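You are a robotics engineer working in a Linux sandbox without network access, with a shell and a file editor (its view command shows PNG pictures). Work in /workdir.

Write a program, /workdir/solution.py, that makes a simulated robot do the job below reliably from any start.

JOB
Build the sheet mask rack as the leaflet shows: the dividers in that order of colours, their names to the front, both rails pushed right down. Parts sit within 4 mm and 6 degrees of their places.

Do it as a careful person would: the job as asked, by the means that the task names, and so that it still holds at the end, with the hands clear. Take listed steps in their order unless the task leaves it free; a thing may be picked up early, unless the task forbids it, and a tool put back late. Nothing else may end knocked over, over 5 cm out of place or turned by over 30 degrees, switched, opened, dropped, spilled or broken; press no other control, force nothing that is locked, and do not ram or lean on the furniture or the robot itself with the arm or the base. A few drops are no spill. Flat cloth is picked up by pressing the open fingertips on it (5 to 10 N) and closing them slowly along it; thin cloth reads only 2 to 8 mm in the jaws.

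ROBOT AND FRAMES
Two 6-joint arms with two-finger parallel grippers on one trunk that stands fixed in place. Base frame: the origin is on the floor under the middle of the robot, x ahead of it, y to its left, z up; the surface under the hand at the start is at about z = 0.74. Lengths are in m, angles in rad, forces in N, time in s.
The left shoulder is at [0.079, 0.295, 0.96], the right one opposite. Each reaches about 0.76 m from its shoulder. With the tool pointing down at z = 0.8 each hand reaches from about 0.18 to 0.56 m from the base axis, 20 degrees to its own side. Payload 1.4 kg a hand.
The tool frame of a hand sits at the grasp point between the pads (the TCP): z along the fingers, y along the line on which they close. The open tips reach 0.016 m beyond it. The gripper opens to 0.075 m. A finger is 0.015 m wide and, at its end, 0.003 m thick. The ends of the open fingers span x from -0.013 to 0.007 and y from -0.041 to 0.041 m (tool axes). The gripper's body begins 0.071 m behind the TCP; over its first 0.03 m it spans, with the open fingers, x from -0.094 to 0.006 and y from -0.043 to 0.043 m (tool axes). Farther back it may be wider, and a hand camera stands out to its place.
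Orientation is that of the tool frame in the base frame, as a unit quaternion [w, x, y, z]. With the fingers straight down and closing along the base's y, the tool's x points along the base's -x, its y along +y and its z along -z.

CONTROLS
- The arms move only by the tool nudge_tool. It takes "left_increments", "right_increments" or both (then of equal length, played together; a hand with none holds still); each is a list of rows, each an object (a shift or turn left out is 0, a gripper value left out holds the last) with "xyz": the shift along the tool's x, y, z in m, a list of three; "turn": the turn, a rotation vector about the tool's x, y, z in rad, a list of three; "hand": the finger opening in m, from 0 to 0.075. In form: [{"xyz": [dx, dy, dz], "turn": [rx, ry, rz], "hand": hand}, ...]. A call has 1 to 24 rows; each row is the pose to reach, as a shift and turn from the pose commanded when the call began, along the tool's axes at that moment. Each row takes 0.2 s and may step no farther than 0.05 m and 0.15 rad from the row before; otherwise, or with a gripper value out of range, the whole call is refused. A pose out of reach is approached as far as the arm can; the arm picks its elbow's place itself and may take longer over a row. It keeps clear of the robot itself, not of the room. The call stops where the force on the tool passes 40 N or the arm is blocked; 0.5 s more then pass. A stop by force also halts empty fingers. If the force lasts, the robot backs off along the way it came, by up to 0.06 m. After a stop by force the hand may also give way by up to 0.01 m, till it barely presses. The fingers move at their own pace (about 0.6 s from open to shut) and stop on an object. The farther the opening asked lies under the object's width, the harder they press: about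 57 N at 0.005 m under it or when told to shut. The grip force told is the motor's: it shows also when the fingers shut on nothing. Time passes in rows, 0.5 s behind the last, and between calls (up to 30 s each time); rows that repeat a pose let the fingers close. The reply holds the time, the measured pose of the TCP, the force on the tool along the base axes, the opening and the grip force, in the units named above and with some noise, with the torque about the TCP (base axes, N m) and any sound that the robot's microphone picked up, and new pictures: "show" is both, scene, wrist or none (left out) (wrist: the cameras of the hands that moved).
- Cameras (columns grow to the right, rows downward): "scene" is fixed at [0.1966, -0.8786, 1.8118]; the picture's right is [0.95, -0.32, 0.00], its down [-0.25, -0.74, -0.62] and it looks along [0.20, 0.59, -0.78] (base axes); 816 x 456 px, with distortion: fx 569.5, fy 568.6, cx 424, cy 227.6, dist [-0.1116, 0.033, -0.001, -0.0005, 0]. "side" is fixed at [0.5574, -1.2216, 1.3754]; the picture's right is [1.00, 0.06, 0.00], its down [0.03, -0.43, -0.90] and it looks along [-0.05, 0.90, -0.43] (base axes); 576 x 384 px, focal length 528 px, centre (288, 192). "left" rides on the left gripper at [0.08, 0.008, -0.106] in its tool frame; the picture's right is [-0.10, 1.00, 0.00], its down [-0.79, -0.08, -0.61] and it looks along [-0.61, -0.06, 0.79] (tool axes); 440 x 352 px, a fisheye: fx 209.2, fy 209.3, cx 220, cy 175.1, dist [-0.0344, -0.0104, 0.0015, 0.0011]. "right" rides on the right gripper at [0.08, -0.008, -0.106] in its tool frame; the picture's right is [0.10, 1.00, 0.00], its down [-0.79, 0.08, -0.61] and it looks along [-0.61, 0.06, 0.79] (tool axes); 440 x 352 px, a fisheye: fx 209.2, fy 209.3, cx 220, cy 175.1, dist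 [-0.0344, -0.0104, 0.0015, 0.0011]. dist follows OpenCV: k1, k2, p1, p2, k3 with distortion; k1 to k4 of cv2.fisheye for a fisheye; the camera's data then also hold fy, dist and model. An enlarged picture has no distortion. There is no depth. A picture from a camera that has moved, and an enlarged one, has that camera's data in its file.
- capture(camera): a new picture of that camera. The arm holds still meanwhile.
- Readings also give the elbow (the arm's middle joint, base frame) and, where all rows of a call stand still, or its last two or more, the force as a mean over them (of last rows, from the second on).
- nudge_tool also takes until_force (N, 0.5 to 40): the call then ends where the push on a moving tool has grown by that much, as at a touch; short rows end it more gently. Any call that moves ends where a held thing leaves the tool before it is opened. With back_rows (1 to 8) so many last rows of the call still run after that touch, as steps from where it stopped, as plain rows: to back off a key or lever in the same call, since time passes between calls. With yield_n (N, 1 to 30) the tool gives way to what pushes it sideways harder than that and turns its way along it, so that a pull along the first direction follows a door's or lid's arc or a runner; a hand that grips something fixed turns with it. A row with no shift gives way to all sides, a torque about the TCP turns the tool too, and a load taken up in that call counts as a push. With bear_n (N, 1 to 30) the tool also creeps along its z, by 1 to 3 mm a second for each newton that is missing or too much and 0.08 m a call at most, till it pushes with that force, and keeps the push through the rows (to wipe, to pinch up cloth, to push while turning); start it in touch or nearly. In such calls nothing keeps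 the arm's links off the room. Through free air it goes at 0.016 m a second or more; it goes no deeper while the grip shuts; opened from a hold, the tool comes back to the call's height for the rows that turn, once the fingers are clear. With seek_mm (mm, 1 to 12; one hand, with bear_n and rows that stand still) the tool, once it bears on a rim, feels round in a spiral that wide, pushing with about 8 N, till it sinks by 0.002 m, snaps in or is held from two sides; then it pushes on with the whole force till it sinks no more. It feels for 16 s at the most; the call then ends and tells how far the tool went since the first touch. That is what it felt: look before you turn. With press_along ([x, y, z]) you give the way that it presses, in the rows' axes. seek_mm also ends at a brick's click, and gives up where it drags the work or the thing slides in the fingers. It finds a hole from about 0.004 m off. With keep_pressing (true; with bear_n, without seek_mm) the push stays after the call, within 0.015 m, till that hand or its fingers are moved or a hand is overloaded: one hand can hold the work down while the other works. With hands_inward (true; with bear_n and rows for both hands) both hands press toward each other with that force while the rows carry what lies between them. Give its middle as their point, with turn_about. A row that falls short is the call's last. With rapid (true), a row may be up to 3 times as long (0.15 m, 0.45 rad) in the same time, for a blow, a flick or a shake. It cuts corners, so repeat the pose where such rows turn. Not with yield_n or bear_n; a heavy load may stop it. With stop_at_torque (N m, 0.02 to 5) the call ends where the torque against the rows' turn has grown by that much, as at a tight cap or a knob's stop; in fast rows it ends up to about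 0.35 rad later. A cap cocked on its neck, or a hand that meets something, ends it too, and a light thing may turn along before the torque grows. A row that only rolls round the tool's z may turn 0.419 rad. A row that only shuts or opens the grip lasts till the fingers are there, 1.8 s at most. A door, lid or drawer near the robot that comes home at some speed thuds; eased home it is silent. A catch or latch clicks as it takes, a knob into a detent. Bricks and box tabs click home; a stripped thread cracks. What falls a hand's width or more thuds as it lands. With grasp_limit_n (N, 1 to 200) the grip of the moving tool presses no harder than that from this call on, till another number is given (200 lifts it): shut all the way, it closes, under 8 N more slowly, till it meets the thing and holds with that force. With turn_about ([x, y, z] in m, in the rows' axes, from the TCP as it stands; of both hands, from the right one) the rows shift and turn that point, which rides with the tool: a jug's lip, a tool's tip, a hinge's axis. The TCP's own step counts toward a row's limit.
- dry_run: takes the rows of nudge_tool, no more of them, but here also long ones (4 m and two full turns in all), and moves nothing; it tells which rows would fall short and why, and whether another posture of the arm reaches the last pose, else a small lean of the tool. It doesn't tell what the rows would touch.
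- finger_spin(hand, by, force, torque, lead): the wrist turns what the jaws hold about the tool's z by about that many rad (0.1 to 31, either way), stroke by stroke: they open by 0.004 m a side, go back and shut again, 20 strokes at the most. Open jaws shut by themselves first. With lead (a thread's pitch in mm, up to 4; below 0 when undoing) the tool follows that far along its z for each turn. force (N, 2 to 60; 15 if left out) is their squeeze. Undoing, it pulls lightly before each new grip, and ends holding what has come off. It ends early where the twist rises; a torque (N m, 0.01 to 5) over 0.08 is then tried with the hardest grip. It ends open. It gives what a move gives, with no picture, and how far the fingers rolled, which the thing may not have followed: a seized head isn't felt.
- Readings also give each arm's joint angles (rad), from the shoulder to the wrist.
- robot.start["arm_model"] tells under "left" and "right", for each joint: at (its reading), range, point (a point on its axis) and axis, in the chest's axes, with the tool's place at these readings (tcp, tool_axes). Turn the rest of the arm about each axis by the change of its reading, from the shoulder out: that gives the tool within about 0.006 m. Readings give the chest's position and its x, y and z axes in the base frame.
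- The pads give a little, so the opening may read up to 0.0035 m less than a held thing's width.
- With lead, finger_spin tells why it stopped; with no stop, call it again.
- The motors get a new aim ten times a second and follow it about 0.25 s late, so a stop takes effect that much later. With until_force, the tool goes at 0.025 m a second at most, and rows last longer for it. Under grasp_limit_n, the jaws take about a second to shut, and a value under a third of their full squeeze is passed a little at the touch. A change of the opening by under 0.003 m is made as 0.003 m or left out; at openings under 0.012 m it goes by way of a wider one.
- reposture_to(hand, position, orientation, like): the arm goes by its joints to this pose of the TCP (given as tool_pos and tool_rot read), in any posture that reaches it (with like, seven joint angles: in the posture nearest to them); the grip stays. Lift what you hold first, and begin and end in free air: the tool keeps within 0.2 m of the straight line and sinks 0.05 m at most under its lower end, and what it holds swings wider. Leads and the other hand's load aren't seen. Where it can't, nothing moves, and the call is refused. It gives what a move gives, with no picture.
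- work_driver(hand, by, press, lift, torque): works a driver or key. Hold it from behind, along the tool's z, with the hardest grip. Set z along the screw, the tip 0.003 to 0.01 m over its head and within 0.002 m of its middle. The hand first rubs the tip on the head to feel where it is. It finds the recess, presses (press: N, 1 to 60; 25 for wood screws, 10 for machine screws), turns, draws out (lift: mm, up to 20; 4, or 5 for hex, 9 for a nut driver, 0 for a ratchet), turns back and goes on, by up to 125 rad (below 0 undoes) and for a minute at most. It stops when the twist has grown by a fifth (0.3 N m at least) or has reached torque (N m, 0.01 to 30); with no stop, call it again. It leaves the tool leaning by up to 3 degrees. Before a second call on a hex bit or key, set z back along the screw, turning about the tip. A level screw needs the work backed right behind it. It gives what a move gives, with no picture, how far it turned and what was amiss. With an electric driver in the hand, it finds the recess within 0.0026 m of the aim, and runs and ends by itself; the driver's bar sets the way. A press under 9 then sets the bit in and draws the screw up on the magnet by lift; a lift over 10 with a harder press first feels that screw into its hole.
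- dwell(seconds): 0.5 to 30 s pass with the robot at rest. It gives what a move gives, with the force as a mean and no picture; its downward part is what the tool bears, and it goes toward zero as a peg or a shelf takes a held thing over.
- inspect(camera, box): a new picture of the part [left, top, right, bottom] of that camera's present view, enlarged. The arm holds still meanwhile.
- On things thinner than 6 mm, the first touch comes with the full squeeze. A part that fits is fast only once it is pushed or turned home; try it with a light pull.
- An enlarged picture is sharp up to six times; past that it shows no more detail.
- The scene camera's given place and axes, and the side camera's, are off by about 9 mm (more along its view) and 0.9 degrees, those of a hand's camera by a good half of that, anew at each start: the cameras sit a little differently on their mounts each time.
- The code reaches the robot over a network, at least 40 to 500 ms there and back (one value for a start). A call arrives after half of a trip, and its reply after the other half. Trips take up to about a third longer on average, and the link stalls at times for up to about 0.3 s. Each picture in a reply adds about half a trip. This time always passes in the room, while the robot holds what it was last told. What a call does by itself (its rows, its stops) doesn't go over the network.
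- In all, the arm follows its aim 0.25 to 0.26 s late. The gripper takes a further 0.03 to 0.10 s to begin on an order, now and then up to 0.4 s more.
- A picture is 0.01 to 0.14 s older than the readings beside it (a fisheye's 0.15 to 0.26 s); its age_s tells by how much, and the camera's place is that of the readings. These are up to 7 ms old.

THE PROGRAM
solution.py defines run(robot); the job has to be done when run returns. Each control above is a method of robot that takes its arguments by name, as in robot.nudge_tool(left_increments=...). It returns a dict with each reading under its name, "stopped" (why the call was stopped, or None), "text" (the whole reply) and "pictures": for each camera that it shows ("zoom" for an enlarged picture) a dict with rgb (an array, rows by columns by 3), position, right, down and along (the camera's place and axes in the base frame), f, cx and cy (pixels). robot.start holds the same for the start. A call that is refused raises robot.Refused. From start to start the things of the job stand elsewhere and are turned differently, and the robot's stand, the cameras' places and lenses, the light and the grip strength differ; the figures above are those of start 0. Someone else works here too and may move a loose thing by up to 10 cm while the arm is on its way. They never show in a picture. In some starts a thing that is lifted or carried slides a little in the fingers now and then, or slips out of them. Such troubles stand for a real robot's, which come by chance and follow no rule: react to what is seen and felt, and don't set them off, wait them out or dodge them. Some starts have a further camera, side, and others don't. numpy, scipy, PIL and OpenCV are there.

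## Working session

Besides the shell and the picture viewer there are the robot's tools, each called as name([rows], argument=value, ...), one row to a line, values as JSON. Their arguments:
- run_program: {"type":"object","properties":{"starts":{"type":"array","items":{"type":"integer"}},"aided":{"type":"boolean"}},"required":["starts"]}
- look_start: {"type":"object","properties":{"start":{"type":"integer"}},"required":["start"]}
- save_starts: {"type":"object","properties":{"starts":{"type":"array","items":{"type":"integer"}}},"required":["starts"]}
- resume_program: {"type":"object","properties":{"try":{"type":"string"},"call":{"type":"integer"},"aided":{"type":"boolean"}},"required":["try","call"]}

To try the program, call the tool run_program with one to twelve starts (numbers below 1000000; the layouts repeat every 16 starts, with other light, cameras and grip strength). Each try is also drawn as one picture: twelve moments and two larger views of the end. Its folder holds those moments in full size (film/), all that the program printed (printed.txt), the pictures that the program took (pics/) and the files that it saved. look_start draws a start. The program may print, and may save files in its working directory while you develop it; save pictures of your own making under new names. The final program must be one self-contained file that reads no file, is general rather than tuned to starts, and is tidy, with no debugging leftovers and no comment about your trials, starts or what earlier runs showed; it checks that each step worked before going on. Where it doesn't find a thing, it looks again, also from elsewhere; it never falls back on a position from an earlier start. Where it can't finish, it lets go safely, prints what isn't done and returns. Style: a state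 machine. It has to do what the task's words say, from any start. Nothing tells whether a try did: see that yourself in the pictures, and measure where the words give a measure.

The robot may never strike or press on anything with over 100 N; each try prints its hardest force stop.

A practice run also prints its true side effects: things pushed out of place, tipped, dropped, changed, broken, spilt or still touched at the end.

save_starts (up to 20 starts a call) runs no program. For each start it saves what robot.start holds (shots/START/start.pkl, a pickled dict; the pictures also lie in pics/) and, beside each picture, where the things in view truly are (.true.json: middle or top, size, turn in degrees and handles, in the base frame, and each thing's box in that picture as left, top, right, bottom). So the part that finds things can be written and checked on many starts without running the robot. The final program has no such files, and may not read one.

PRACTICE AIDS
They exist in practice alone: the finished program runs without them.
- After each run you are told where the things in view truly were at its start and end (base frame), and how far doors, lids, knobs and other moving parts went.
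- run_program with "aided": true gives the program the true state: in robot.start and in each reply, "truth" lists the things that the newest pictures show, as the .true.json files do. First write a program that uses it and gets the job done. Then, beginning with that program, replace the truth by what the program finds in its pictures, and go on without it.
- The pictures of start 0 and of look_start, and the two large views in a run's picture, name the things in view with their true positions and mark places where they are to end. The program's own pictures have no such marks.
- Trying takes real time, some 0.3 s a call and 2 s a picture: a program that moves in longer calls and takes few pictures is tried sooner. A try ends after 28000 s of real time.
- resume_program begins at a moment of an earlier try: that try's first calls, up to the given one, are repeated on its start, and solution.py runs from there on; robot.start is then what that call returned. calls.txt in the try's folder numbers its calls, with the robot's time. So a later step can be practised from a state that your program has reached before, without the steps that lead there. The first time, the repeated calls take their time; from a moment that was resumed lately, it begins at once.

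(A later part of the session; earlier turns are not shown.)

```bash
cd /workdir && cat src/e_cell.py
```

```text
# ---------------------------------------------------------------------------- the table's model

# The leaflet's plates from the back to the front: colour, shoulder height and place of the tab.
PLATES = (("white", 135, None), ("olive", 97, -34.5), ("cucumber", 97, 0), ("blueberry", 97, 34.5),
          ("pomegranate", 85, -34.5), ("honey", 85, 0), ("aloe", 85, 34.5))
NOTCH_FLOOR, EAR_TOP = 62 * MM, 70 * MM
RAIL_TEETH = 11 * MM
RAIL_IN_TRAY = frame([-92 * MM, 0, TrayShape.FLOOR])


class Stand(Body):
    """The base or a tray; drawn is how far the robot has pulled it towards itself."""

    def __init__(self, name, shape, colour, first_look):
        super().__init__(name, shape, colour, local=frame([0.42, first_look, TABLE]))
        self.drawn = 0.0


class Part(Body):
    """A plate or a rail, with its seat on the base."""

    def __init__(self, name, shape, colour, seat):
        super().__init__(name, shape, colour)
        self.seat = seat
        self.is_rail = colour == "wood"
        self.known = self.placed = False
        # Finger openings to come at it and to leave it, and where it waits above its seat.
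        self.wide, self.narrow = 2 * shape.high[0] + np.array([22, 3 if self.is_rail else 5]) * MM
        self.waiting = np.array([0, np.sign(seat[1, 3]) * 25, 45] if self.is_rail else [-25, 0, 50]) * MM

    @property
    def rest_pose(self):
        """Plates sway freely in their slots, so they count as upright."""
        return upright(self.pose) if isinstance(self.parent, Stand) else self.pose

    def lowered(self, shift, tilt, turn=0.0):
        """A rail's pose on the base: shifted to the back, outward and up, its top tilted outward."""
        outward = np.sign(self.seat[1, 3])
        pivot = frame(self.seat[:3, 3] + EZ * RAIL_TEETH)
        step = frame(np.multiply(shift, [MM, outward * MM, MM]), -EX * outward * tilt * DEG)
        return pivot @ step @ invert(pivot) @ self.seat @ frame(turn=EZ * turn)

    def reseat(self):
        """Puts it back within the play that its seat leaves it."""
        play = spread([1, 3.3, 0], 0) if self.is_rail else spread([0, 1, 0], [0, 3.5, 0])
        self.local = moved(self.seat, np.clip(difference(self.seat, self.local), -play, play))

    def slack(self):
        """How freely it may lie where it is."""
        if not isinstance(self.parent, Stand):
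            return spread([0.7, 2, 2], [1.5, 0.6, 0.6])
        if self.placed:
            return spread([0.5, 1, 0], [0, 1, 0]) if self.is_rail else spread([0.3, 1, 0.3], [0.3, 1.5, 0.3])
        return spread([2, 2, 0], [0, 0, 1]) if self.is_rail else spread([0.4, 1.5, 0], [0, 2, 0.4])


class Cell:
    """What is where, and the looking that keeps it so."""

    def __init__(self, robot):
        self.robot = robot
        self.arms = {side: Arm(robot, side) for side in ("right", "left")}
        self.base = Stand("base", BaseShape(), "wood", -0.13)
        self.trays = {side: Stand(side + " tray", TrayShape(), "grey", y) for side, y in (("right", -0.40), ("left", 0.16))}
        self.stands = []
        self.plates = [Part("back plate" if tab is None else colour + " divider", plate_shape(shoulder, tab), colour,
                            frame([x, 0, BaseShape.FLOOR])) for x, (colour, shoulder, tab) in zip(BaseShape.SLOTS, PLATES)]
        self.rails = {side: Part(side + " rail", rail_shape(), "wood",
                                 frame([0, y * MM, BaseShape.FLOOR + NOTCH_FLOOR - RAIL_TEETH], EZ * np.pi / 2))
                      for side, y in (("left", 66.5), ("right", -66.5))}
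        self.parts = self.plates + list(self.rails.values())
        self.setbacks, self.random = 0, np.random.default_rng(0)

    def whims(self, count):
        """Noise for the planner's merits, so that after a setback it chooses differently."""
        return self.random.normal(0, 0.1 * min(self.setbacks, 4), count)

    def other(self, arm):
        return self.arms["left" if arm.side == "right" else "right"]

    def bodies(self):
        hands = [body for arm in self.arms.values() for body in (arm.hand, *arm.fingers)]
        return hands + self.stands + [part for part in self.parts if part.known]

    def riders(self, stand):
        return [part for part in self.parts if part.known and part.parent is stand]

    def fixtures(self, stand):
        """The stand and those of its parts that cannot be shifted on it."""
        return [stand] + [part for part in self.riders(stand) if part.placed or not part.is_rail]

    def free_slots(self, stand):
        return [frame([x, 0, stand.shape.FLOOR]) for x in stand.shape.SLOTS
                if all(part.is_rail or abs(part.local[0, 3] - x) > 14 * MM for part in self.riders(stand))]

    def sways(self):
        """How far each plate on the base leans to the back at the height of the rails."""
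        return np.array([transform(plate.local, EZ * EAR_TOP)[0] - plate.seat[0, 3] for plate in self.plates])

    def view(self, arm, points=None):
        """A new picture from the arm's camera, enlarged round the points if there are any."""
        if points is None:
            return View(self.robot.capture(camera=arm.side)["pictures"][arm.side], arm.camera)
        pixels = np.clip(View(arm.lens, arm.camera).project(points), [85, 35], [355, 270])
        half = np.clip(np.ptp(pixels, axis=0).max() / 2 + 9, 36, 120)
        middle = np.clip((pixels.min(0) + pixels.max(0)) / 2, [80 + half, 30 + half], [360 - half, 300 - half])
        box = np.r_[middle - half, middle + half].round().astype(int).tolist()
        return View(self.robot.inspect(camera=arm.side, box=box)["pictures"]["zoom"], arm.camera)

    def calibrate(self, arm):
        """Finds the camera's true place on the hand from the open fingers in its picture."""
        mount = arm.camera.local
        view = self.view(arm, transform(arm.pose, lattice([7], [-55, 55], [-30, 22]) * MM))
        trials = []
        for depth in (-5 * MM, 0, 5 * MM):
            arm.camera.local = mount @ frame(EZ * depth)
            for size in (4, 2):
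                fit([view], [], arm.fingers, {arm.camera: spread(size, 0)})
            trials.append((support([view], [], arm.fingers)[1], arm.camera.local))
        share, best = max(trials, key=lambda trial: trial[0])
        arm.calibrated = share > 0.7
        arm.camera.local = best if arm.calibrated else mount
        return arm.calibrated

    def best_of(self, stand, poses, arm, view):
        """Fits the stand from each of the poses and keeps the best. Returns that fit's support."""
        hand, trials, targets = arm.pose, [], self.fixtures(stand)
        for pose in poses:
            arm.hand.local, stand.local = hand, pose
            fit([view], self.bodies(), targets, {arm.hand: arm.doubt(), stand: spread([6, 6, 0], [0, 0, 2])})
            seen, share = support([view], self.bodies(), targets)
            trials.append((share * min(seen / 40, 1), stand.local, arm.pose))
        share, stand.local, arm.hand.local = max(trials, key=lambda trial: trial[0])
        return share

    def locate(self, arm, stand, pinned=False):
        """Searches the table round the stand's last place for it. Pinned, it places the hand instead.

        A find counts only if the whole stand is in the picture; less is kept as a hint.
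        """
        before, hand, shape = stand.local, arm.pose, stand.shape
        stand.local = frame(before[:3, 3])
        turns = np.arange(-45, 46, 3) * DEG
        view = self.view(arm)
        poses = sweep(view, stand, self.bodies(), shifted(stand.local, EZ * shape.TOP), (0.18, 0.16), turns)
        slots = np.array([frame(EX * k * (shape.SLOTS[0] - shape.SLOTS[1])) for k in (0, -1, 1, 2, 3)])
        self.best_of(stand, [*(poses[0] @ slots), *poses[1:], before], arm, view)
        view = self.view(arm, transform(stand.pose, shape.surface * [1.4, 1.15, 1]))
        self.best_of(stand, stand.local @ slots[:3], arm, view)
        share = self.best_of(stand, [stand.local], arm, view)
        whole = view.contains(view.project(transform(stand.pose, shape.surface))).mean() > 0.93
        if pinned:
            drift = stand.local @ invert(before)
        else:
            turn = Rotation.from_matrix(arm.pose[:3, :3] @ hand[:3, :3].T).as_rotvec()
            drift = frame(arm.pose[:3, 3] * [1, 1, 0], turn * EZ) @ frame(-hand[:3, 3] * [1, 1, 0])
        arm.hand.local, stand.local = invert(drift) @ arm.pose, invert(drift) @ stand.local
        if share < 0.75 or not whole:
            arm.hand.local = hand
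            if share < 0.6:
                stand.local = before
            return False
        if stand not in self.stands:
            self.stands.append(stand)
        arm.learn()
        return True

    def take_stock(self, arm, stand):
        """Finds out which of the missing plates stand in which of the stand's free slots."""
        view = self.view(arm, transform(stand.pose, lattice([-110, 115], [-100, 100], [0, 110]) * MM))
        plates, slots = [plate for plate in self.plates if not plate.known], self.free_slots(stand)
        scores, places = np.zeros((len(plates), len(slots))), {}
        for (i, plate), (j, slot) in itertools.product(enumerate(plates), enumerate(slots)):
            plate.parent, plate.local = stand, slot
            if self.colour_share([view], plate, 68 * MM) > 0.25:
                fit([view], self.bodies(), [plate], {plate: spread([1, 3, 1], [0, 2, 0.5])})
                scores[i, j] = self.colour_share([view], plate, 68 * MM) * support([view], self.bodies(), [plate])[1]
                places[i, j] = shifted(slot, EY * plate.local[1, 3])
        found = [(i, j) for i, j in zip(*linear_sum_assignment(scores, maximize=True)) if scores[i, j] > 0.25]
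        for i, j in found:
            plates[i].local, plates[i].known = places[i, j], True
        fit([view], self.bodies(), self.fixtures(stand),
            {part: part.slack() for part in self.fixtures(stand)[1:]} | {arm.hand: spread(1, 0.3)})
        self.settle([arm], [view], stand)
        for i, _ in found:
            plates[i].known = support([view], self.bodies(), [plates[i]])[1] > 0.55

    def find_rail(self, arm, rail, tray):
        """Searches a tray and the table round it for a rail."""
        rail.known = False
        rail.parent, rail.local, others = tray, RAIL_IN_TRAY, self.bodies()
        top = shifted(rail.pose, EZ * rail.shape.high[2])
        for pose in sweep(self.view(arm), rail, others, top, (0.13, 0.13), np.arange(-90, 90, 3) * DEG, 5):
            in_tray = any(other.shape.distance(transform(invert(other.pose), pose[:3, 3])) < 2 * MM for other in self.trays.values())
            rail.local = invert(tray.pose) @ shifted(pose, -EZ * tray.shape.FLOOR * (not in_tray))
            points = transform(rail.pose, rail.shape.face)
            if all(other.shape.distance(transform(invert(other.pose), points)).min() > 0 for other in others):
                view = self.view(arm, transform(rail.pose, rail.shape.surface * 1.3))
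                fit([view], others, [rail], {rail: spread([3, 3, 0], [0, 0, 2])})
                rail.known = support([view], others, [rail])[1] > 0.7
                if rail.known:
                    return

    def colour_share(self, views, part, above=0.0):
        """How much of the part's face, above a height and where it is in sight, has its colour."""
        values = [0.0]
        for view in views:
            side = np.sign(transform(invert(part.pose), view.camera.pose[:3, 3])[0]) * part.shape.high[0]
            points = transform(part.pose, part.shape.face[part.shape.face[:, 2] > above] + EX * side)
            pixels = view.project(points)
            pixels = pixels[view.contains(pixels) & ~view.hidden(points, self.bodies(), part)]
            if len(pixels):
                values += list(likeness(view.sample(pixels[None]), part.colour)[0])
        return float(np.mean(values))

    def settle(self, arms, views, stand):
        """The fine fit of hands, stand, its parts and what the hands hold, all at once."""
        parts = self.riders(stand) + [arm.load for arm in self.arms.values() if arm.load]
        free = {arm.hand: spread(2, 0.5) for arm in arms}
        free.update({part: part.slack() for part in parts})
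        fit(views, self.bodies(), [stand] + parts, free, rough=False)

    def look(self, arms, stand, shown=(), unrest=1.0, least=0.65):
        """Brings the hands and the stand up to date. Returns the views, or None if they don't fit."""
        focus = np.vstack([transform(body.pose, body.shape.surface) for body in (stand, *shown)])
        views = [self.view(arm, focus) for arm in arms]
        riders = self.riders(stand)
        before = {body: body.local for body in [stand, *riders, *(arm.hand for arm in arms)]}
        for part in riders:
            if part.placed:
                part.reseat()
        for arm, view in zip(arms, views):
            free = {arm.hand: arm.doubt(), stand: unrest * spread([3, 3, 0], [0, 0, 1]) * (view is views[0])}
            fit([view], self.bodies(), self.fixtures(stand), free)
        for part in riders:
            fit(views, self.bodies(), [part], {part: part.slack() if part.is_rail else spread(0, [0, 2.5, 0])})
        for arm in self.arms.values():
            if arm.load:
                self.follow_load(arm, views)
        self.settle(arms, views, stand)
        if not all(self.borne_out(view, stand, least) for view in views):
            for body, local in before.items():
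                body.local = local
            return None
        for rail in self.rails.values():
            if rail in riders and stand is not self.base:
                seen, share = support(views, self.bodies(), [rail])
                rail.known = seen < 20 or share > 0.55
        for arm in arms:
            arm.learn()
        return views

    def follow_load(self, holder, views):
        """Fits a held part. One that has slid far is searched for in the plane of the pads."""
        part, trials = holder.load, []
        sides = [view for view in views if view.camera is not holder.camera]

        def try_from(pose, freedom):
            part.local = invert(holder.pose) @ pose
            fit(views, self.bodies(), [part], {part: part.slack() * freedom})
            trials.append((support(sides, self.bodies(), [part])[1], part.local))

        try_from(part.pose, [1, 3, 3, 2, 1, 1])
        if sides and trials[0][0] < 0.75:
            facing = np.sign(transform(invert(holder.pose), sides[0].camera.pose[:3, 3])[1])
            face = holder.pose @ frame(EY * facing * part.shape.high[0], EX * np.pi / 2)
            for pose in sweep(sides[0], part, self.bodies(), face, (0.04, 0.04), np.arange(-60, 61, 3) * DEG):
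                try_from(pose, 1)
        share, part.local = max(trials, key=lambda trial: trial[0])
        return share

    def look_at_load(self, holder):
        """Finds what one hand holds with the other hand's camera."""
        part, watcher = holder.load, self.other(holder)
        view, hand = self.view(watcher, transform(part.pose, part.shape.surface * 1.3)), holder.pose
        fit([view], self.bodies(), [part], {holder.hand: np.hypot(holder.doubt(), watcher.doubt()), part: part.slack()})
        if support([view], self.bodies(), [part])[1] > 0.75:
            return True
        holder.hand.local = hand
        self.follow_load(holder, [view])
        fit([view], self.bodies(), [part], {holder.hand: np.hypot(holder.doubt(), watcher.doubt()), part: part.slack()})
        return support([view], self.bodies(), [part])[1] > 0.6

    def borne_out(self, view, stand, least):
        """Whether the picture shows the stand where the model has it, and not a groove's step away."""
        targets = self.fixtures(stand)
        seen, share = support([view], self.bodies(), targets)
        for x in (-28, 28) if stand is self.base else ():
            with stand.imagined_at(stand.local @ frame(EX * x * MM)):
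                share *= support([view], self.bodies(), targets)[1] < share + 0.03
        return seen > 40 and share > least

    def gap_under(self, views, part, berth):
        """How far a part stands above a berth at its higher end; infinite if it is not seen there."""
        part.parent, part.local = self.base, berth
        if part.is_rail:
            part.local = shifted(berth, EX * np.median(self.sways()))
        fit(views, self.bodies(), [part], {part: spread([0.4, 0.6, 4], [2, 3, 0.3])})
        part.known = support(views, self.bodies(), [part])[1] > 0.6
        if not part.known:
            return np.inf
        ends = lattice([0], [part.shape.low[1], part.shape.high[1]], [0])
        return transform(invert(berth) @ part.local, ends)[:, 2].max()
```

```bash
cd /workdir && cat src/f_planner.py
```

```text
# ---------------------------------------------------------------------------------- planning

PLATFORM = ([-300, -600, 0], [150, 600, 925])
FAR = 50 * MM
HAND_CORNERS = np.array([(0, 0, 50), (100, 0, -120), (-96, 0, -64)]) * MM


def clearance(cell, arm, poses, opening=None, loaded=True, ignore=(), table=True):
    """For each pose of the hand, the gap between the arm with its load and all else, up to FAR."""
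    poses, gaps = np.array(poses), []
    width = arm.width if opening is None else opening
    movers = [(arm.hand.shape, np.eye(4))] + [(f.shape, frame(EY * f.shape.side * width / 2)) for f in arm.fingers]
    if arm.load and loaded:
        movers.append((arm.load.shape, arm.load.local))
    others = [body for body in cell.bodies() if not body.rides_on(arm.hand) and body not in ignore]
    cloud = np.vstack([transform(body.rest_pose, body.shape.surface) for body in others])
    solids = [body for body in others if not isinstance(body.shape, Board)]
    other = cell.other(arm)
    rods = [] if other.hand in ignore else [(a[0], b[0], radius) for a, b, radius in other.rods(other.pose[None])]

    def room(points):
        """The distance from points to the table, the robot's platform and the other arm."""
        fixed = [points[..., 2] - TABLE, box_distance(points, *PLATFORM)] if table else []
        return np.minimum.reduce(fixed + [rod_distance(points, *rod) for rod in rods])

    for shape, local in movers:
        placed = poses @ local
        inner = transform(invert(placed), cloud)
        near = ((inner > shape.low - FAR) & (inner < shape.high + FAR)).all(-1)
        distances = np.full(near.shape, FAR)
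        distances[near] = shape.distance(inner[near])
        points = transform(placed, shape.surface[::3] if isinstance(shape, Board) else shape.surface)
        gaps += [distances.min(1), room(points).min(1)]
        for body in solids:
            inner = transform(invert(body.pose), points)
            near = ((inner > body.shape.low - FAR) & (inner < body.shape.high + FAR)).all(-1)
            distances = np.full(near.shape, FAR)
            distances[near] = body.shape.distance(inner[near])
            gaps.append(distances.min(1))
    for a, b, radius in arm.rods(poses):
        gaps.append(rod_distance(cloud[::2], a[:, None], b[:, None], radius).min(1))
        gaps.append(room(np.linspace(a, b, 4)).min(0) - radius)
    return np.minimum.reduce(gaps)


def swing(arm, a, b, spacing=18 * MM):
    """The poses from a to b when all joints turn evenly."""
    (start, end), _ = arm.solve([a, b])
    probe = transform(arm.kinematics.forward(np.linspace(start, end, 9))[0], HAND_CORNERS)
    length = np.linalg.norm(np.diff(probe, axis=0), axis=2).max(1).sum()
    return np.concatenate([arm.poses_at(np.linspace(start, end, int(length / spacing) + 2))[1:-1], [b]])


def detours(cell, arm, pose, count):
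    """A few free poses round about this one, well spread."""
    inward = unit(np.r_[arm.kinematics.column - pose[:2, 3], 0])
    ways = [EZ, inward, unit(np.cross(pose[:3, 1], EZ))]
    shifts = lattice([0, 0.04, 0.08, 0.13, 0.19], [0, 0.05, 0.11], [-0.17, -0.08, 0, 0.08, 0.17]) @ ways
    shifts = np.vstack([shifts[1:], -0.05 * pose[:3, 2], -0.1 * pose[:3, 2]])
    poses = np.array([shifted(pose, shift) for shift in shifts])
    poses = poses[arm.solve(poses)[1] > 8 * MM]
    if not len(poses):
        return []
    places = poses[:, :3, 3] - pose[:3, 3]
    merits = clearance(cell, arm, poses) - 0.15 * np.linalg.norm(places * [1, 1, 0.4], axis=1)
    chosen = []
    for _ in range(min(count, len(poses))):
        chosen.append(merits.argmax())
        merits -= 0.06 * np.exp(-(np.linalg.norm(places - places[chosen[-1]], axis=1) / 0.06) ** 2)
    return list(poses[chosen])


def stand_off(cell, arm, pose):
    """A pose near this one that is safe even before the hand has had a look."""
    poses = [pose @ frame(EZ * -back * MM) for back in (15, 35, 55)] + detours(cell, arm, pose, 3)
    gaps, reach = clearance(cell, arm, poses), arm.solve(poses)[1]
    return poses[np.argmax(np.minimum(gaps, 12 * MM + 4 * arm.doubt_at(pose)[0]) - (reach < 8 * MM))]


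def route(cell, arm, goal):
    """A way to the goal that keeps well clear of everything, by a lazy search over detours."""
    least_gap = min(2 * MM, clearance(cell, arm, [arm.pose, goal]).min() - 0.5 * MM)
    least_reach = min(2 * MM, arm.solve([arm.pose])[1][0] - 1 * MM)

    def price(poses):
        gaps = clearance(cell, arm, poses)
        if (gaps < least_gap).any() or (arm.solve(poses)[1] < least_reach).any():
            return np.inf
        return len(poses) + 3 + (30 * (1 - gaps / FAR) ** 3 + 150 * (1 - gaps / FAR) ** 12).sum()

    direct = swing(arm, arm.pose, goal)
    if price(direct) < 2 * len(direct) + 3:
        return direct
    nodes = [arm.pose, goal]
    for pose, count in ((arm.pose, 6), (goal, 6), (direct[len(direct) // 2], 4)):
        nodes += detours(cell, arm, pose, count)
    corners = transform(np.array(nodes), HAND_CORNERS)
    steps = np.linalg.norm(corners[:, None] - corners, axis=3).max(2) / (18 * MM) + 3
    costs, ways = steps * (1 - np.eye(len(nodes))), {}
    while True:
        total, before = dijkstra(costs, indices=0, return_predecessors=True)
        if total[1] == np.inf:
            return None
        legs = [(before[1], 1)]
        while legs[0][0]:
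            legs.insert(0, (before[legs[0][0]], legs[0][0]))
        if all(leg in ways for leg in legs):
            return np.concatenate([ways[leg] for leg in legs])
        for a, b in legs:
            if (a, b) not in ways:
                ways[a, b] = swing(arm, nodes[a], nodes[b])
                costs[a, b] = price(ways[a, b])


def overview(arm, place):
    """The pose within reach from which the camera best looks down on this place of the table."""
    shifts = lattice(np.arange(-0.2, 0.11, 0.02), np.arange(-0.3, 0.31, 0.03), [-0.02, 0])
    poses = np.array([tool_pose(np.r_[place[0] - 0.025, place[1], 0.98] + shift, np.pi, 0) for shift in shifts])
    able = (arm.solve(poses)[1] > 10 * MM) & (poses[:, 0, 3] > 0.26)
    return poses[np.argmin(np.linalg.norm(shifts * [1, 0.5, 2], axis=1) + ~able)]


def vantage(cell, arm, points, normal):
    """Poses from which the arm's camera sees the points on a face at a slant, the best first."""
    middle, mount = points.mean(0), invert(arm.camera.local)
    bearing = np.arctan2(normal[1], normal[0])
    poses, merits = [], []
    for turn, rise, distance, roll in lattice(range(-75, 76, 15), (28, 40, 52, 64), (0.25, 0.3, 0.36, 0.45), range(0, 360, 30)):
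        eye = frame(middle, EZ * (bearing + turn * DEG)) @ frame(turn=-EY * rise * DEG) @ frame(EX * distance)
        poses.append(eye @ from_axes([0, 0, 0], EY, -EZ, -EX) @ frame(turn=EZ * roll * DEG) @ frame(turn=-EX * 22 * DEG) @ mount)
        merits.append(-((abs(turn) - 20) / 45) ** 2 - ((rise - 36) / 25) ** 2 - 4 * distance)
    poses, merits = np.array(poses), np.array(merits)
    joints, reach = arm.solve(poses)
    merits += cell.whims(len(poses)) - 0.15 * np.abs(joints - arm.solve([arm.pose])[0]).max(1)
    order = best_few(np.where(reach > 20 * MM, merits, -np.inf), 400)
    if not len(order):
        return []
    merits[order] -= 6 * np.maximum(1 - clearance(cell, arm, poses[order]) / (40 * MM), 0)
    order = order[best_few(merits[order], 30)]
    others = [body for body in cell.bodies() if not body.rides_on(arm.hand)]
    for i in order:
        eye = (poses[i] @ arm.camera.local)[:3, 3]
        merits[i] -= 4 * np.mean(np.any([body.blocks(eye, points, 0.0) for body in others], axis=0))
    order = order[clearance(cell, arm, poses[order]) > 15 * MM]
    return list(poses[order[np.argsort(-merits[order])]])


def fingertip_poses(places):
    """Poses of the hand with its tips at each (x, y, z), for a heading and a lean in degrees."""
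    return np.array([tool_pose(place[:3] * MM, *place[3:] * DEG) @ frame([-1 * MM, 0, -16 * MM]) for place in places])


@cache
def grips_for(part):
    """Places of the hand in the part's frame, and how good a hold each gives."""
    if part.is_rail:
        places = lattice([0], GROOVES[1:] + 14, [14.5], [-90, 90], [-40, -20, 0, 20])
        return fingertip_poses(places), -0.5 * (places[:, 1] / 70) ** 2 - 0.3 * ((places[:, 4] - 20) / 40) ** 2
    places = lattice(range(-45, 46, 15), np.arange(46, 125, 10), range(-75, 31, 15), [-90, 90])
    poses = np.array([tool_pose([0, y * MM, z * MM], heading * DEG, lean * DEG) for y, z, lean, heading in places])
    slide = np.arange(0, 60) * MM
    pad = transform(poses, [0, 0, 8 * MM])[:, None]
    hold = np.minimum(*((part.shape.face_distance(pad + slide[:, None] * way) < -3 * MM).cumprod(1).sum(1)
                        for way in (EZ, -poses[:, None, :3, 2])))
    palm = transform(invert(poses), part.shape.surface)
    free = PalmShape().distance(palm).min(1) > 10 * MM
    merits = np.minimum(hold, 42) / 25 - (places[:, 0] / 70) ** 2 - 0.5 * ((places[:, 2] + 25) / 50) ** 2
    keep = free & (hold >= 18)
    return poses[keep], merits[keep]


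ENOUGH_REACH = 12 * MM
HANDS_APART = 25 * MM
HANDOVER_COST, REGRIP_COST = 2, 5


def reach_at(arm, poses, backs):
    """The reach that is left at each grasp, just above it, and backed off from it."""
    return np.minimum.reduce([arm.solve(p)[1] for p in (poses, shifted(poses, EZ * 30 * MM), backs)])


def rate(cell, arm, body, place, grips, opening, leeway=0.0):
    """How well the hand can take or leave a body at a place by each grip; minus infinity where it can't."""
    poses, backs = place @ grips, place @ body.shape.backed_off(grips)
    reach = reach_at(arm, poses, backs)
    merits = np.full(len(poses), -np.inf)
    able = reach > ENOUGH_REACH - 2.5 * leeway
    if able.any():
        other = cell.other(arm)
        ignore = [body, other.hand, *other.fingers]
        gap = np.minimum(*(clearance(cell, arm, stage[able], opening, False, ignore) for stage in (poses, backs)))
        merits[able] = np.where(gap > 1 * MM - leeway, 0, -np.inf) - 1.5 * (1 - np.minimum(gap / (9 * MM), 1)) ** 2 \
            - 1.5 * (1 - np.minimum(reach[able] / (50 * MM), 1)) ** 2
    return merits + cell.whims(len(poses))


def best_few(merits, count):
    order = np.argsort(-merits)[:count]
    return order[merits[order] > -np.inf]


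def hand_gaps(grips, others):
    """The gap between two hands on one part, for each pair of their grips."""
    shapes = [(PalmShape(), np.eye(4))] + [(FingerShape(s), frame(EY * s * 8 * MM)) for s in (-1, 1)]
    cloud = np.vstack([transform(local, shape.surface) for shape, local in shapes])

    def one_way(a, b):
        points = transform(invert(a)[:, None] @ b[None], cloud)
        return np.minimum.reduce([shape.distance(points - local[:3, 3]).min(-1) for shape, local in shapes[:2]])

    return np.minimum(one_way(grips, others), one_way(others, grips).T)


MEETING_PLACES = lattice([0.33, 0.40, 0.47], [-0.08, 0, 0.08], [0.93, 0.99], [-20, 0, 20], [-40, -20, 0], range(-45, 46, 15))
MEETING_POSES = np.array([frame(place[:3], EZ * place[3] * DEG) @ frame(turn=EY * place[4] * DEG)
                          @ frame(turn=EX * place[5] * DEG) for place in MEETING_PLACES])


def meeting(cell, part, giver, grip, take):
    """A pose of the part in which both hands can hold it with these grips, if there is one."""
    taker = cell.other(giver)
    grip_back, take_back = part.shape.backed_off(np.array([grip, take]))
    reach = np.minimum(reach_at(giver, MEETING_POSES @ grip, MEETING_POSES @ grip_back),
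                       reach_at(taker, MEETING_POSES @ take, MEETING_POSES @ take_back))
    merits = np.minimum(reach, 60 * MM) / (15 * MM) - np.abs(MEETING_PLACES[:, 3:]).sum(1) / 60
    for pose in MEETING_POSES[best_few(np.where(reach > 18 * MM, merits, -np.inf), 12)]:
        gaps = []
        for arm, own, other in ((taker, [take, take_back], grip), (giver, [grip, grip_back], take)):
            with cell.other(arm).hand.imagined_at(pose @ other):
                gaps.append(clearance(cell, arm, pose @ own, part.wide, False, [part]))
        if np.min(gaps) > HANDS_APART:
            return pose
    return None


def choose_handover(cell, part, giver, grip, taking):
    """The other hand's grip and the part's pose for a handover, given that hand's merits for its grips."""
    takes = grips_for(part)[0][best_few(taking, 150)]
    for take in takes[hand_gaps(grip[None], takes)[0] > HANDS_APART][:25] if len(takes) else ():
        place = meeting(cell, part, giver, grip, take)
        if place is not None:
            return take, place
    return None


def choose_grasp(cell, part, picking, setting, staging):
    """The best hand and grip for a pick, given how each hand rates each grip for each step.

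    The same hand sets the part, or hands it over, or stands it in the front groove to grip it anew.
    """
    grips, options = grips_for(part)[0], []
    regrip = max(merits.max() for merits in setting.values()) - REGRIP_COST
    for arm in picking:
        direct, taking = picking[arm] + setting[arm], setting[cell.other(arm)]
        for merits in (direct, picking[arm] + staging[arm] + regrip):
            options += [(merits[i], arm, i, False) for i in best_few(merits, 1)]
        if picking[arm].max() + taking.max() - HANDOVER_COST > direct.max():
            picks, takes = best_few(picking[arm], 120), best_few(taking, 100)
            after = np.where(hand_gaps(grips[picks], grips[takes]) > HANDS_APART + 10 * MM, taking[takes], -np.inf).max(1)
            options += [(picking[arm][i] + merit - HANDOVER_COST, arm, i, True) for i, merit in zip(picks, after)]
    for i in best_few(np.array([option[0] for option in options]), 150):
        _, arm, pick, handed_over = options[i]
        if not handed_over or choose_handover(cell, part, arm, grips[pick], setting[cell.other(arm)]):
            return arm, grips[pick]
    return None
```

```bash
cd /workdir && sed -n 1,290p src/g_job.py
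```

```text
# ----------------------------------------------------------------------------------- the job

WIDE_OPEN = 75 * MM
LEEWAY = 3 * MM
RAIL_TILT = 14
SEATED = 2.5 * MM
LEANING = 1.6 * MM
PULLS = np.array([0, 12, 24, 35, 55, 75, 100]) * MM
MOST_OUT_OF_PLACE = 43 * MM
MOST_STEPS, MOST_NUDGES = 90, 5


class Job:
    """The state machine: each state is a method that returns the next state."""

    def __init__(self, robot):
        self.robot, self.cell = robot, Cell(robot)
        self.part = self.arm = self.watcher = self.grasp = self.handover = self.berth = self.way = None
        self.pulls, self.tries, self.nudges, self.steps = {}, 0, 0, Counter()

    def run(self):
        state = self.survey
        while state:
            self.steps[self.part] += 1
            if self.steps[self.part] > MOST_STEPS:
                state = self.finish
            try:
                state = state()
            except (Setback, self.robot.Refused) as setback:
                print(f"{state.__name__}: {setback}")
                self.steps[self.part] += 5
                self.cell.setbacks += 1
                state = self.recover

    # Moves and looks that several states share.

    @property
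    def touch(self):
        """The force that counts as a touch; it grows with each setback, lest it is only friction."""
        return 10 + 3 * min(self.cell.setbacks + self.tries, 6)

    @staticmethod
    def check(arm, stopped=None):
        if arm.load and not arm.feels(arm.load):
            raise Setback(f"the {arm.load.name} has slipped out")
        if stopped:
            raise Setback(f"the {arm.side} arm was stopped: {stopped}")

    def move(self, arm, *poses, **options):
        self.check(arm, arm.move(*poses, **options))

    def travel(self, arm, *goals):
        """Goes to the first of the goals to which there is a free way."""
        other = self.cell.other(arm)
        for attempt, goal in enumerate(goals[:3] * 2):
            if attempt == len(goals[:3]) and not other.load:
                self.park(other)
            poses = route(self.cell, arm, goal)
            if poses is not None:
                return self.move(arm, *poses)
        raise Setback(f"the {arm.side} arm has no free way")

    def park(self, arm):
        goal = tool_pose([0.31, arm.sign * 0.36, 0.98], np.pi, 0)
        poses = route(self.cell, arm, goal) if np.abs(goal - arm.pose).max() > 0.03 else None
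        if poses is not None:
            self.move(arm, *poses)
        if arm is self.watcher:
            self.watcher = None

    def make_room(self, arm, poses):
        """Sends the other arm away if it stands near these poses."""
        other = self.cell.other(arm)
        ignore = [body for body in self.cell.bodies() if not body.rides_on(other.hand)]
        if clearance(self.cell, arm, poses, ignore=ignore, table=False).min() < 0.8 * FAR:
            self.park(other)

    def find(self, arm, stand, pinned=False):
        cell = self.cell
        for shift in ((0, 0), (0, 0), (-0.07, 0.05), (0.07, -0.05), (0, 0.12), (0, -0.12), (0, 0)):
            goal = overview(arm, stand.pose[:2, 3] + shift)
            self.make_room(arm, [goal])
            self.travel(arm, goal)
            if not arm.calibrated:
                cell.calibrate(arm)
            if arm.lessons and stand in cell.stands and cell.look([arm], stand, least=0.85):
                return
            if cell.locate(arm, stand, pinned):
                return
        raise Setback(f"the {stand.name} is not to be seen")

    def look(self, arms, stand, unrest=1.0):
        shown = [self.part] if self.part and self.part.known and self.part.parent in (stand, *(arm.hand for arm in arms)) else []
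        views = self.cell.look(arms, stand, shown, unrest) or self.cell.look(arms, stand, shown, 3 * unrest)
        if views is None:
            raise Setback(f"the {stand.name} is not where it was")
        if shown and not self.part.known:
            raise Setback(f"the {self.part.name} is not where it was")
        return views

    def look_at_rack(self):
        return self.look([arm for arm in (self.watcher, self.arm) if arm], self.cell.base)

    def look_from(self, arm, stand, points, side, rank=0):
        """Takes the camera to where it sees the points from that side of the stand, and looks."""
        self.park(self.cell.other(arm))
        poses = vantage(self.cell, arm, transform(stand.pose, points), stand.pose[:3, :3] @ side)
        self.travel(arm, *(poses[rank:] or poses))
        return self.look([arm], stand)

    def sight_load(self, holder):
        if not self.cell.look_at_load(holder):
            raise Setback(f"the {self.part.name} is not seen in the hand")

    def reach_for(self, arm, body, grip, opening):
        """Takes the fingers to a grip on a stand or on a part in it, with looks on the way."""
        stand, back = body.parent or body, body.shape.backed_off(grip[None])[0]
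        near = shifted(grip, unit(back[:3, 3] - grip[:3, 3]) * 12 * MM)

        def entry():
            """Clear of the body, and over its top even if it leans."""
            pose = body.rest_pose @ back
            return shifted(pose, transform(body.pose, back[:3, 3]) - pose[:3, 3])

        self.make_room(arm, [body.rest_pose @ grip, entry()])
        arm.grip(opening)
        self.travel(arm, stand_off(self.cell, arm, entry()))
        self.look([arm], stand)
        self.travel(arm, entry())
        self.look([arm], stand)
        self.move(arm, entry(), body.rest_pose @ near, pace=10 * MM, rest=3, until_force=self.touch + 2)
        self.look([arm], stand)
        self.check(arm, arm.home_in(body.rest_pose @ near, spread(0.8, 0.8)))
        self.move(arm, body.rest_pose @ grip, pace=5 * MM, rest=3, until_force=self.touch + 2)

    def let_go(self, arm, part):
        """Opens the fingers as far as there is room, and draws them off the part."""
        arm.load = None
        roomy = [opening for opening in part.narrow + np.array([4, 8]) * MM
                 if clearance(self.cell, arm, [arm.pose], opening, ignore=[part])[0] > 3 * MM]
        arm.grip(max(roomy, default=part.narrow))
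        self.move(arm, part.pose @ part.shape.backed_off(invert(part.pose) @ arm.pose[None])[0], pace=10 * MM)

    def best_grip(self, body, grips, merits, opening, leeway=0.0):
        """The hand and the grip that suit a body best where it is."""
        rated = {arm: merits(arm) + rate(self.cell, arm, body, body.rest_pose, grips, opening, leeway)
                 for arm in self.cell.arms.values()}
        arm = max(rated, key=lambda arm: rated[arm].max())
        if rated[arm].max() == -np.inf:
            raise Setback(f"neither hand can get at the {body.name}")
        return arm, grips[rated[arm].argmax()]

    def slide(self, stand, distance):
        """Hooks a finger into a stand's front and slides it that far to the back (or to the front)."""
        cell = self.cell
        opening, tilt = (0, 25 * DEG) if distance > 0 else (26 * MM, 0)
        tip = frame(stand.shape.HOOKS[int(distance > 0)], -EY * tilt) @ frame(-EX * (opening / 2 + 1.7 * MM))
        hooks = tip @ fingertip_poses(lattice([0], [0], [0], [-90, 90], [-30, -15, 0, 15, 30]))
        end = stand.pose @ frame(EX * (distance + np.sign(distance) * 20 * MM))
        arm, hook = self.best_grip(stand, hooks, lambda arm: rate(cell, arm, stand, end, hooks, opening, 30 * MM)
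                                   - np.abs(hooks[:, 1, 2]), opening)
        self.reach_for(arm, stand, hook, opening)
        start, play, lag = stand.pose, np.sign(distance) * (2 if stand is cell.base else 8) * MM, 0.0
        goal = start @ frame(EX * (distance + play)) @ hook
        for _ in range(3):
            self.move(arm, goal, pace=4 * MM)
            behind = start[:3, 0] @ (goal[:3, 3] - arm.pose[:3, 3])
            lag += behind
            if abs(behind) < 3 * MM:
                break
        stand.local = start @ frame(EX * (distance - behind))
        self.move(arm, shifted(arm.pose, -lag * start[:3, 0]), pace=8 * MM)
        self.move(arm, stand.pose @ hook @ BACK_OFF, pace=10 * MM)
        try:
            self.look([arm], stand, unrest=2)
        finally:
            stand.drawn += transform(invert(stand.pose), start[:3, 3])[0]

    def berths(self):
        """Where on the base the part at hand may go: its seat, and for a plate the free front groove."""
        front = self.cell.plates[-1].seat
        return [self.part.seat] + [front] * (not self.part.is_rail and self.part.parent is not self.cell.base)

    def releases(self, berth):
        """The poses in which the part at hand can be let go there."""
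        base, part = self.cell.base.pose, self.part
        if part.is_rail:
            return [base @ part.lowered([0, 0, 5], RAIL_TILT, turn) for turn in (0, np.pi)]
        return [base @ berth]

    def rate_setting(self, arm, grips, berth, leeway=0.0):
        return np.array([rate(self.cell, arm, self.part, pose, grips, self.part.narrow, leeway)
                         for pose in self.releases(berth)])

    def way_in(self):
        """The poses of the part from just above its seat to home, and the point that leads.

        A plate dips one corner into the groove, slides it to the groove's end and then levels out.
        A rail, tilted to keep the fingers off the plates, combs their ears into line, moves in against
        their shoulders and slides down these into the notches.
        """
        base, part = self.cell.base.pose, self.part
        if part.is_rail:
            sways = self.cell.sways() / MM
            aim = (sways.min() + sways.max()) / 2 + (0, 1.2, -1.2, 0)[self.tries]
            shifts = (aim, 6, 25), (aim, 6, 17), (aim / 2, 6, 13.5), (0, -4.5, 11.5), (0, -4, 6), (0, -1, 1)
            return [base @ part.lowered(shift, RAIL_TILT, self.way * np.pi) for shift in shifts], np.eye(4)
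        corner = frame(EY * self.way * part.shape.high[1])
        return [base @ self.berth @ corner @ frame([0, self.way * y * MM, z * MM], -EX * self.way * tilt * DEG) @ invert(corner)
                for y, z, tilt in ((-2.5, 19, 3), (-2.5, 9.5, 3), (2, 9, 3), (1, 6, 0.5), (0, -4, 0))], corner

    def stray_plate(self):
        """The plate to stand upright next, if the rack leans or its plates lean both ways."""
        cell, sways = self.cell, self.cell.sways()
        fewest = min(np.flatnonzero(sways > LEANING), np.flatnonzero(sways < -LEANING), key=len)
        if self.nudges >= MOST_NUDGES:
            return None
        if self.part is None:
            return cell.plates[-1] if abs(np.median(sways)) > LEANING else None
        return cell.plates[fewest[-1]] if len(fewest) and not any(rail.placed for rail in cell.rails.values()) else None

    # The states.

    def survey(self):
        """Each free hand finds the base and its own tray, and what is in them."""
        cell = self.cell
        for count, arm in enumerate(arm for arm in cell.arms.values() if not arm.load):
            tray, rail = cell.trays[arm.side], cell.rails[arm.side]
            arm.grip(WIDE_OPEN)
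            self.find(arm, cell.base, pinned=count > 0)
            self.find(arm, tray)
            cell.take_stock(arm, tray)
            if not rail.known:
                cell.find_rail(arm, rail, tray)
            self.park(arm)
        return self.carry if self.arm and self.arm.load else self.next_part

    def next_part(self):
        cell = self.cell
        part = next((part for part in cell.parts if not part.placed), None)
        if part is not self.part:
            cell.setbacks = self.nudges = 0
        self.part, self.watcher, self.tries = part, None, 0
        if part is None:
            return self.tidy_up
        if not part.known:
            return self.search
        if part.is_rail and part.parent is cell.base:
            return self.press
        return self.straighten if part.is_rail and self.stray_plate() else self.plan

    def search(self):
        """Looks for a missing part in the trays and on the base, from several sides."""
        cell, part = self.cell, self.part
        for rank in (0, 8, 20):
            for arm, stand in [*((arm, cell.trays[arm.side]) for arm in cell.arms.values()), (cell.arms["right"], cell.base)]:
                views = self.look_from(arm, stand, lattice(stand.shape.SLOTS, [-60 * MM, 60 * MM], [90 * MM]), -EX, rank)
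                if not part.is_rail:
                    cell.take_stock(arm, stand)
                elif stand is cell.base:
                    cell.gap_under(views, part, part.seat)
                else:
                    cell.find_rail(arm, part, stand)
                if part.known:
                    return self.next_part
        raise Setback(f"the {part.name} is not to be seen")

    def plan(self):
        """Chooses the hand and the grip for the pick, and what has to be drawn nearer first."""
        cell, part = self.cell, self.part
        stands, (grips, holds) = (part.parent, cell.base), grips_for(part)

        def nearer(stand, pull):
            return stand.imagined_at(stand.local @ frame(-EX * pull))

        @cache
        def picking(arm, pull):
            with nearer(part.parent, pull):
                return holds + rate(cell, arm, part, part.rest_pose, grips, part.wide)

        @cache
        def setting(arm, pull):
            with nearer(cell.base, pull):
                return [holds + self.rate_setting(arm, grips, berth).max(0) for berth in self.berths()]

        def trouble(pulls):
            return sum(20 * MM + pull + 0.1 * (stand.drawn + pull + 5 * MM > MOST_OUT_OF_PLACE)
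                       for stand, pull in zip(stands, pulls) if pull)
```

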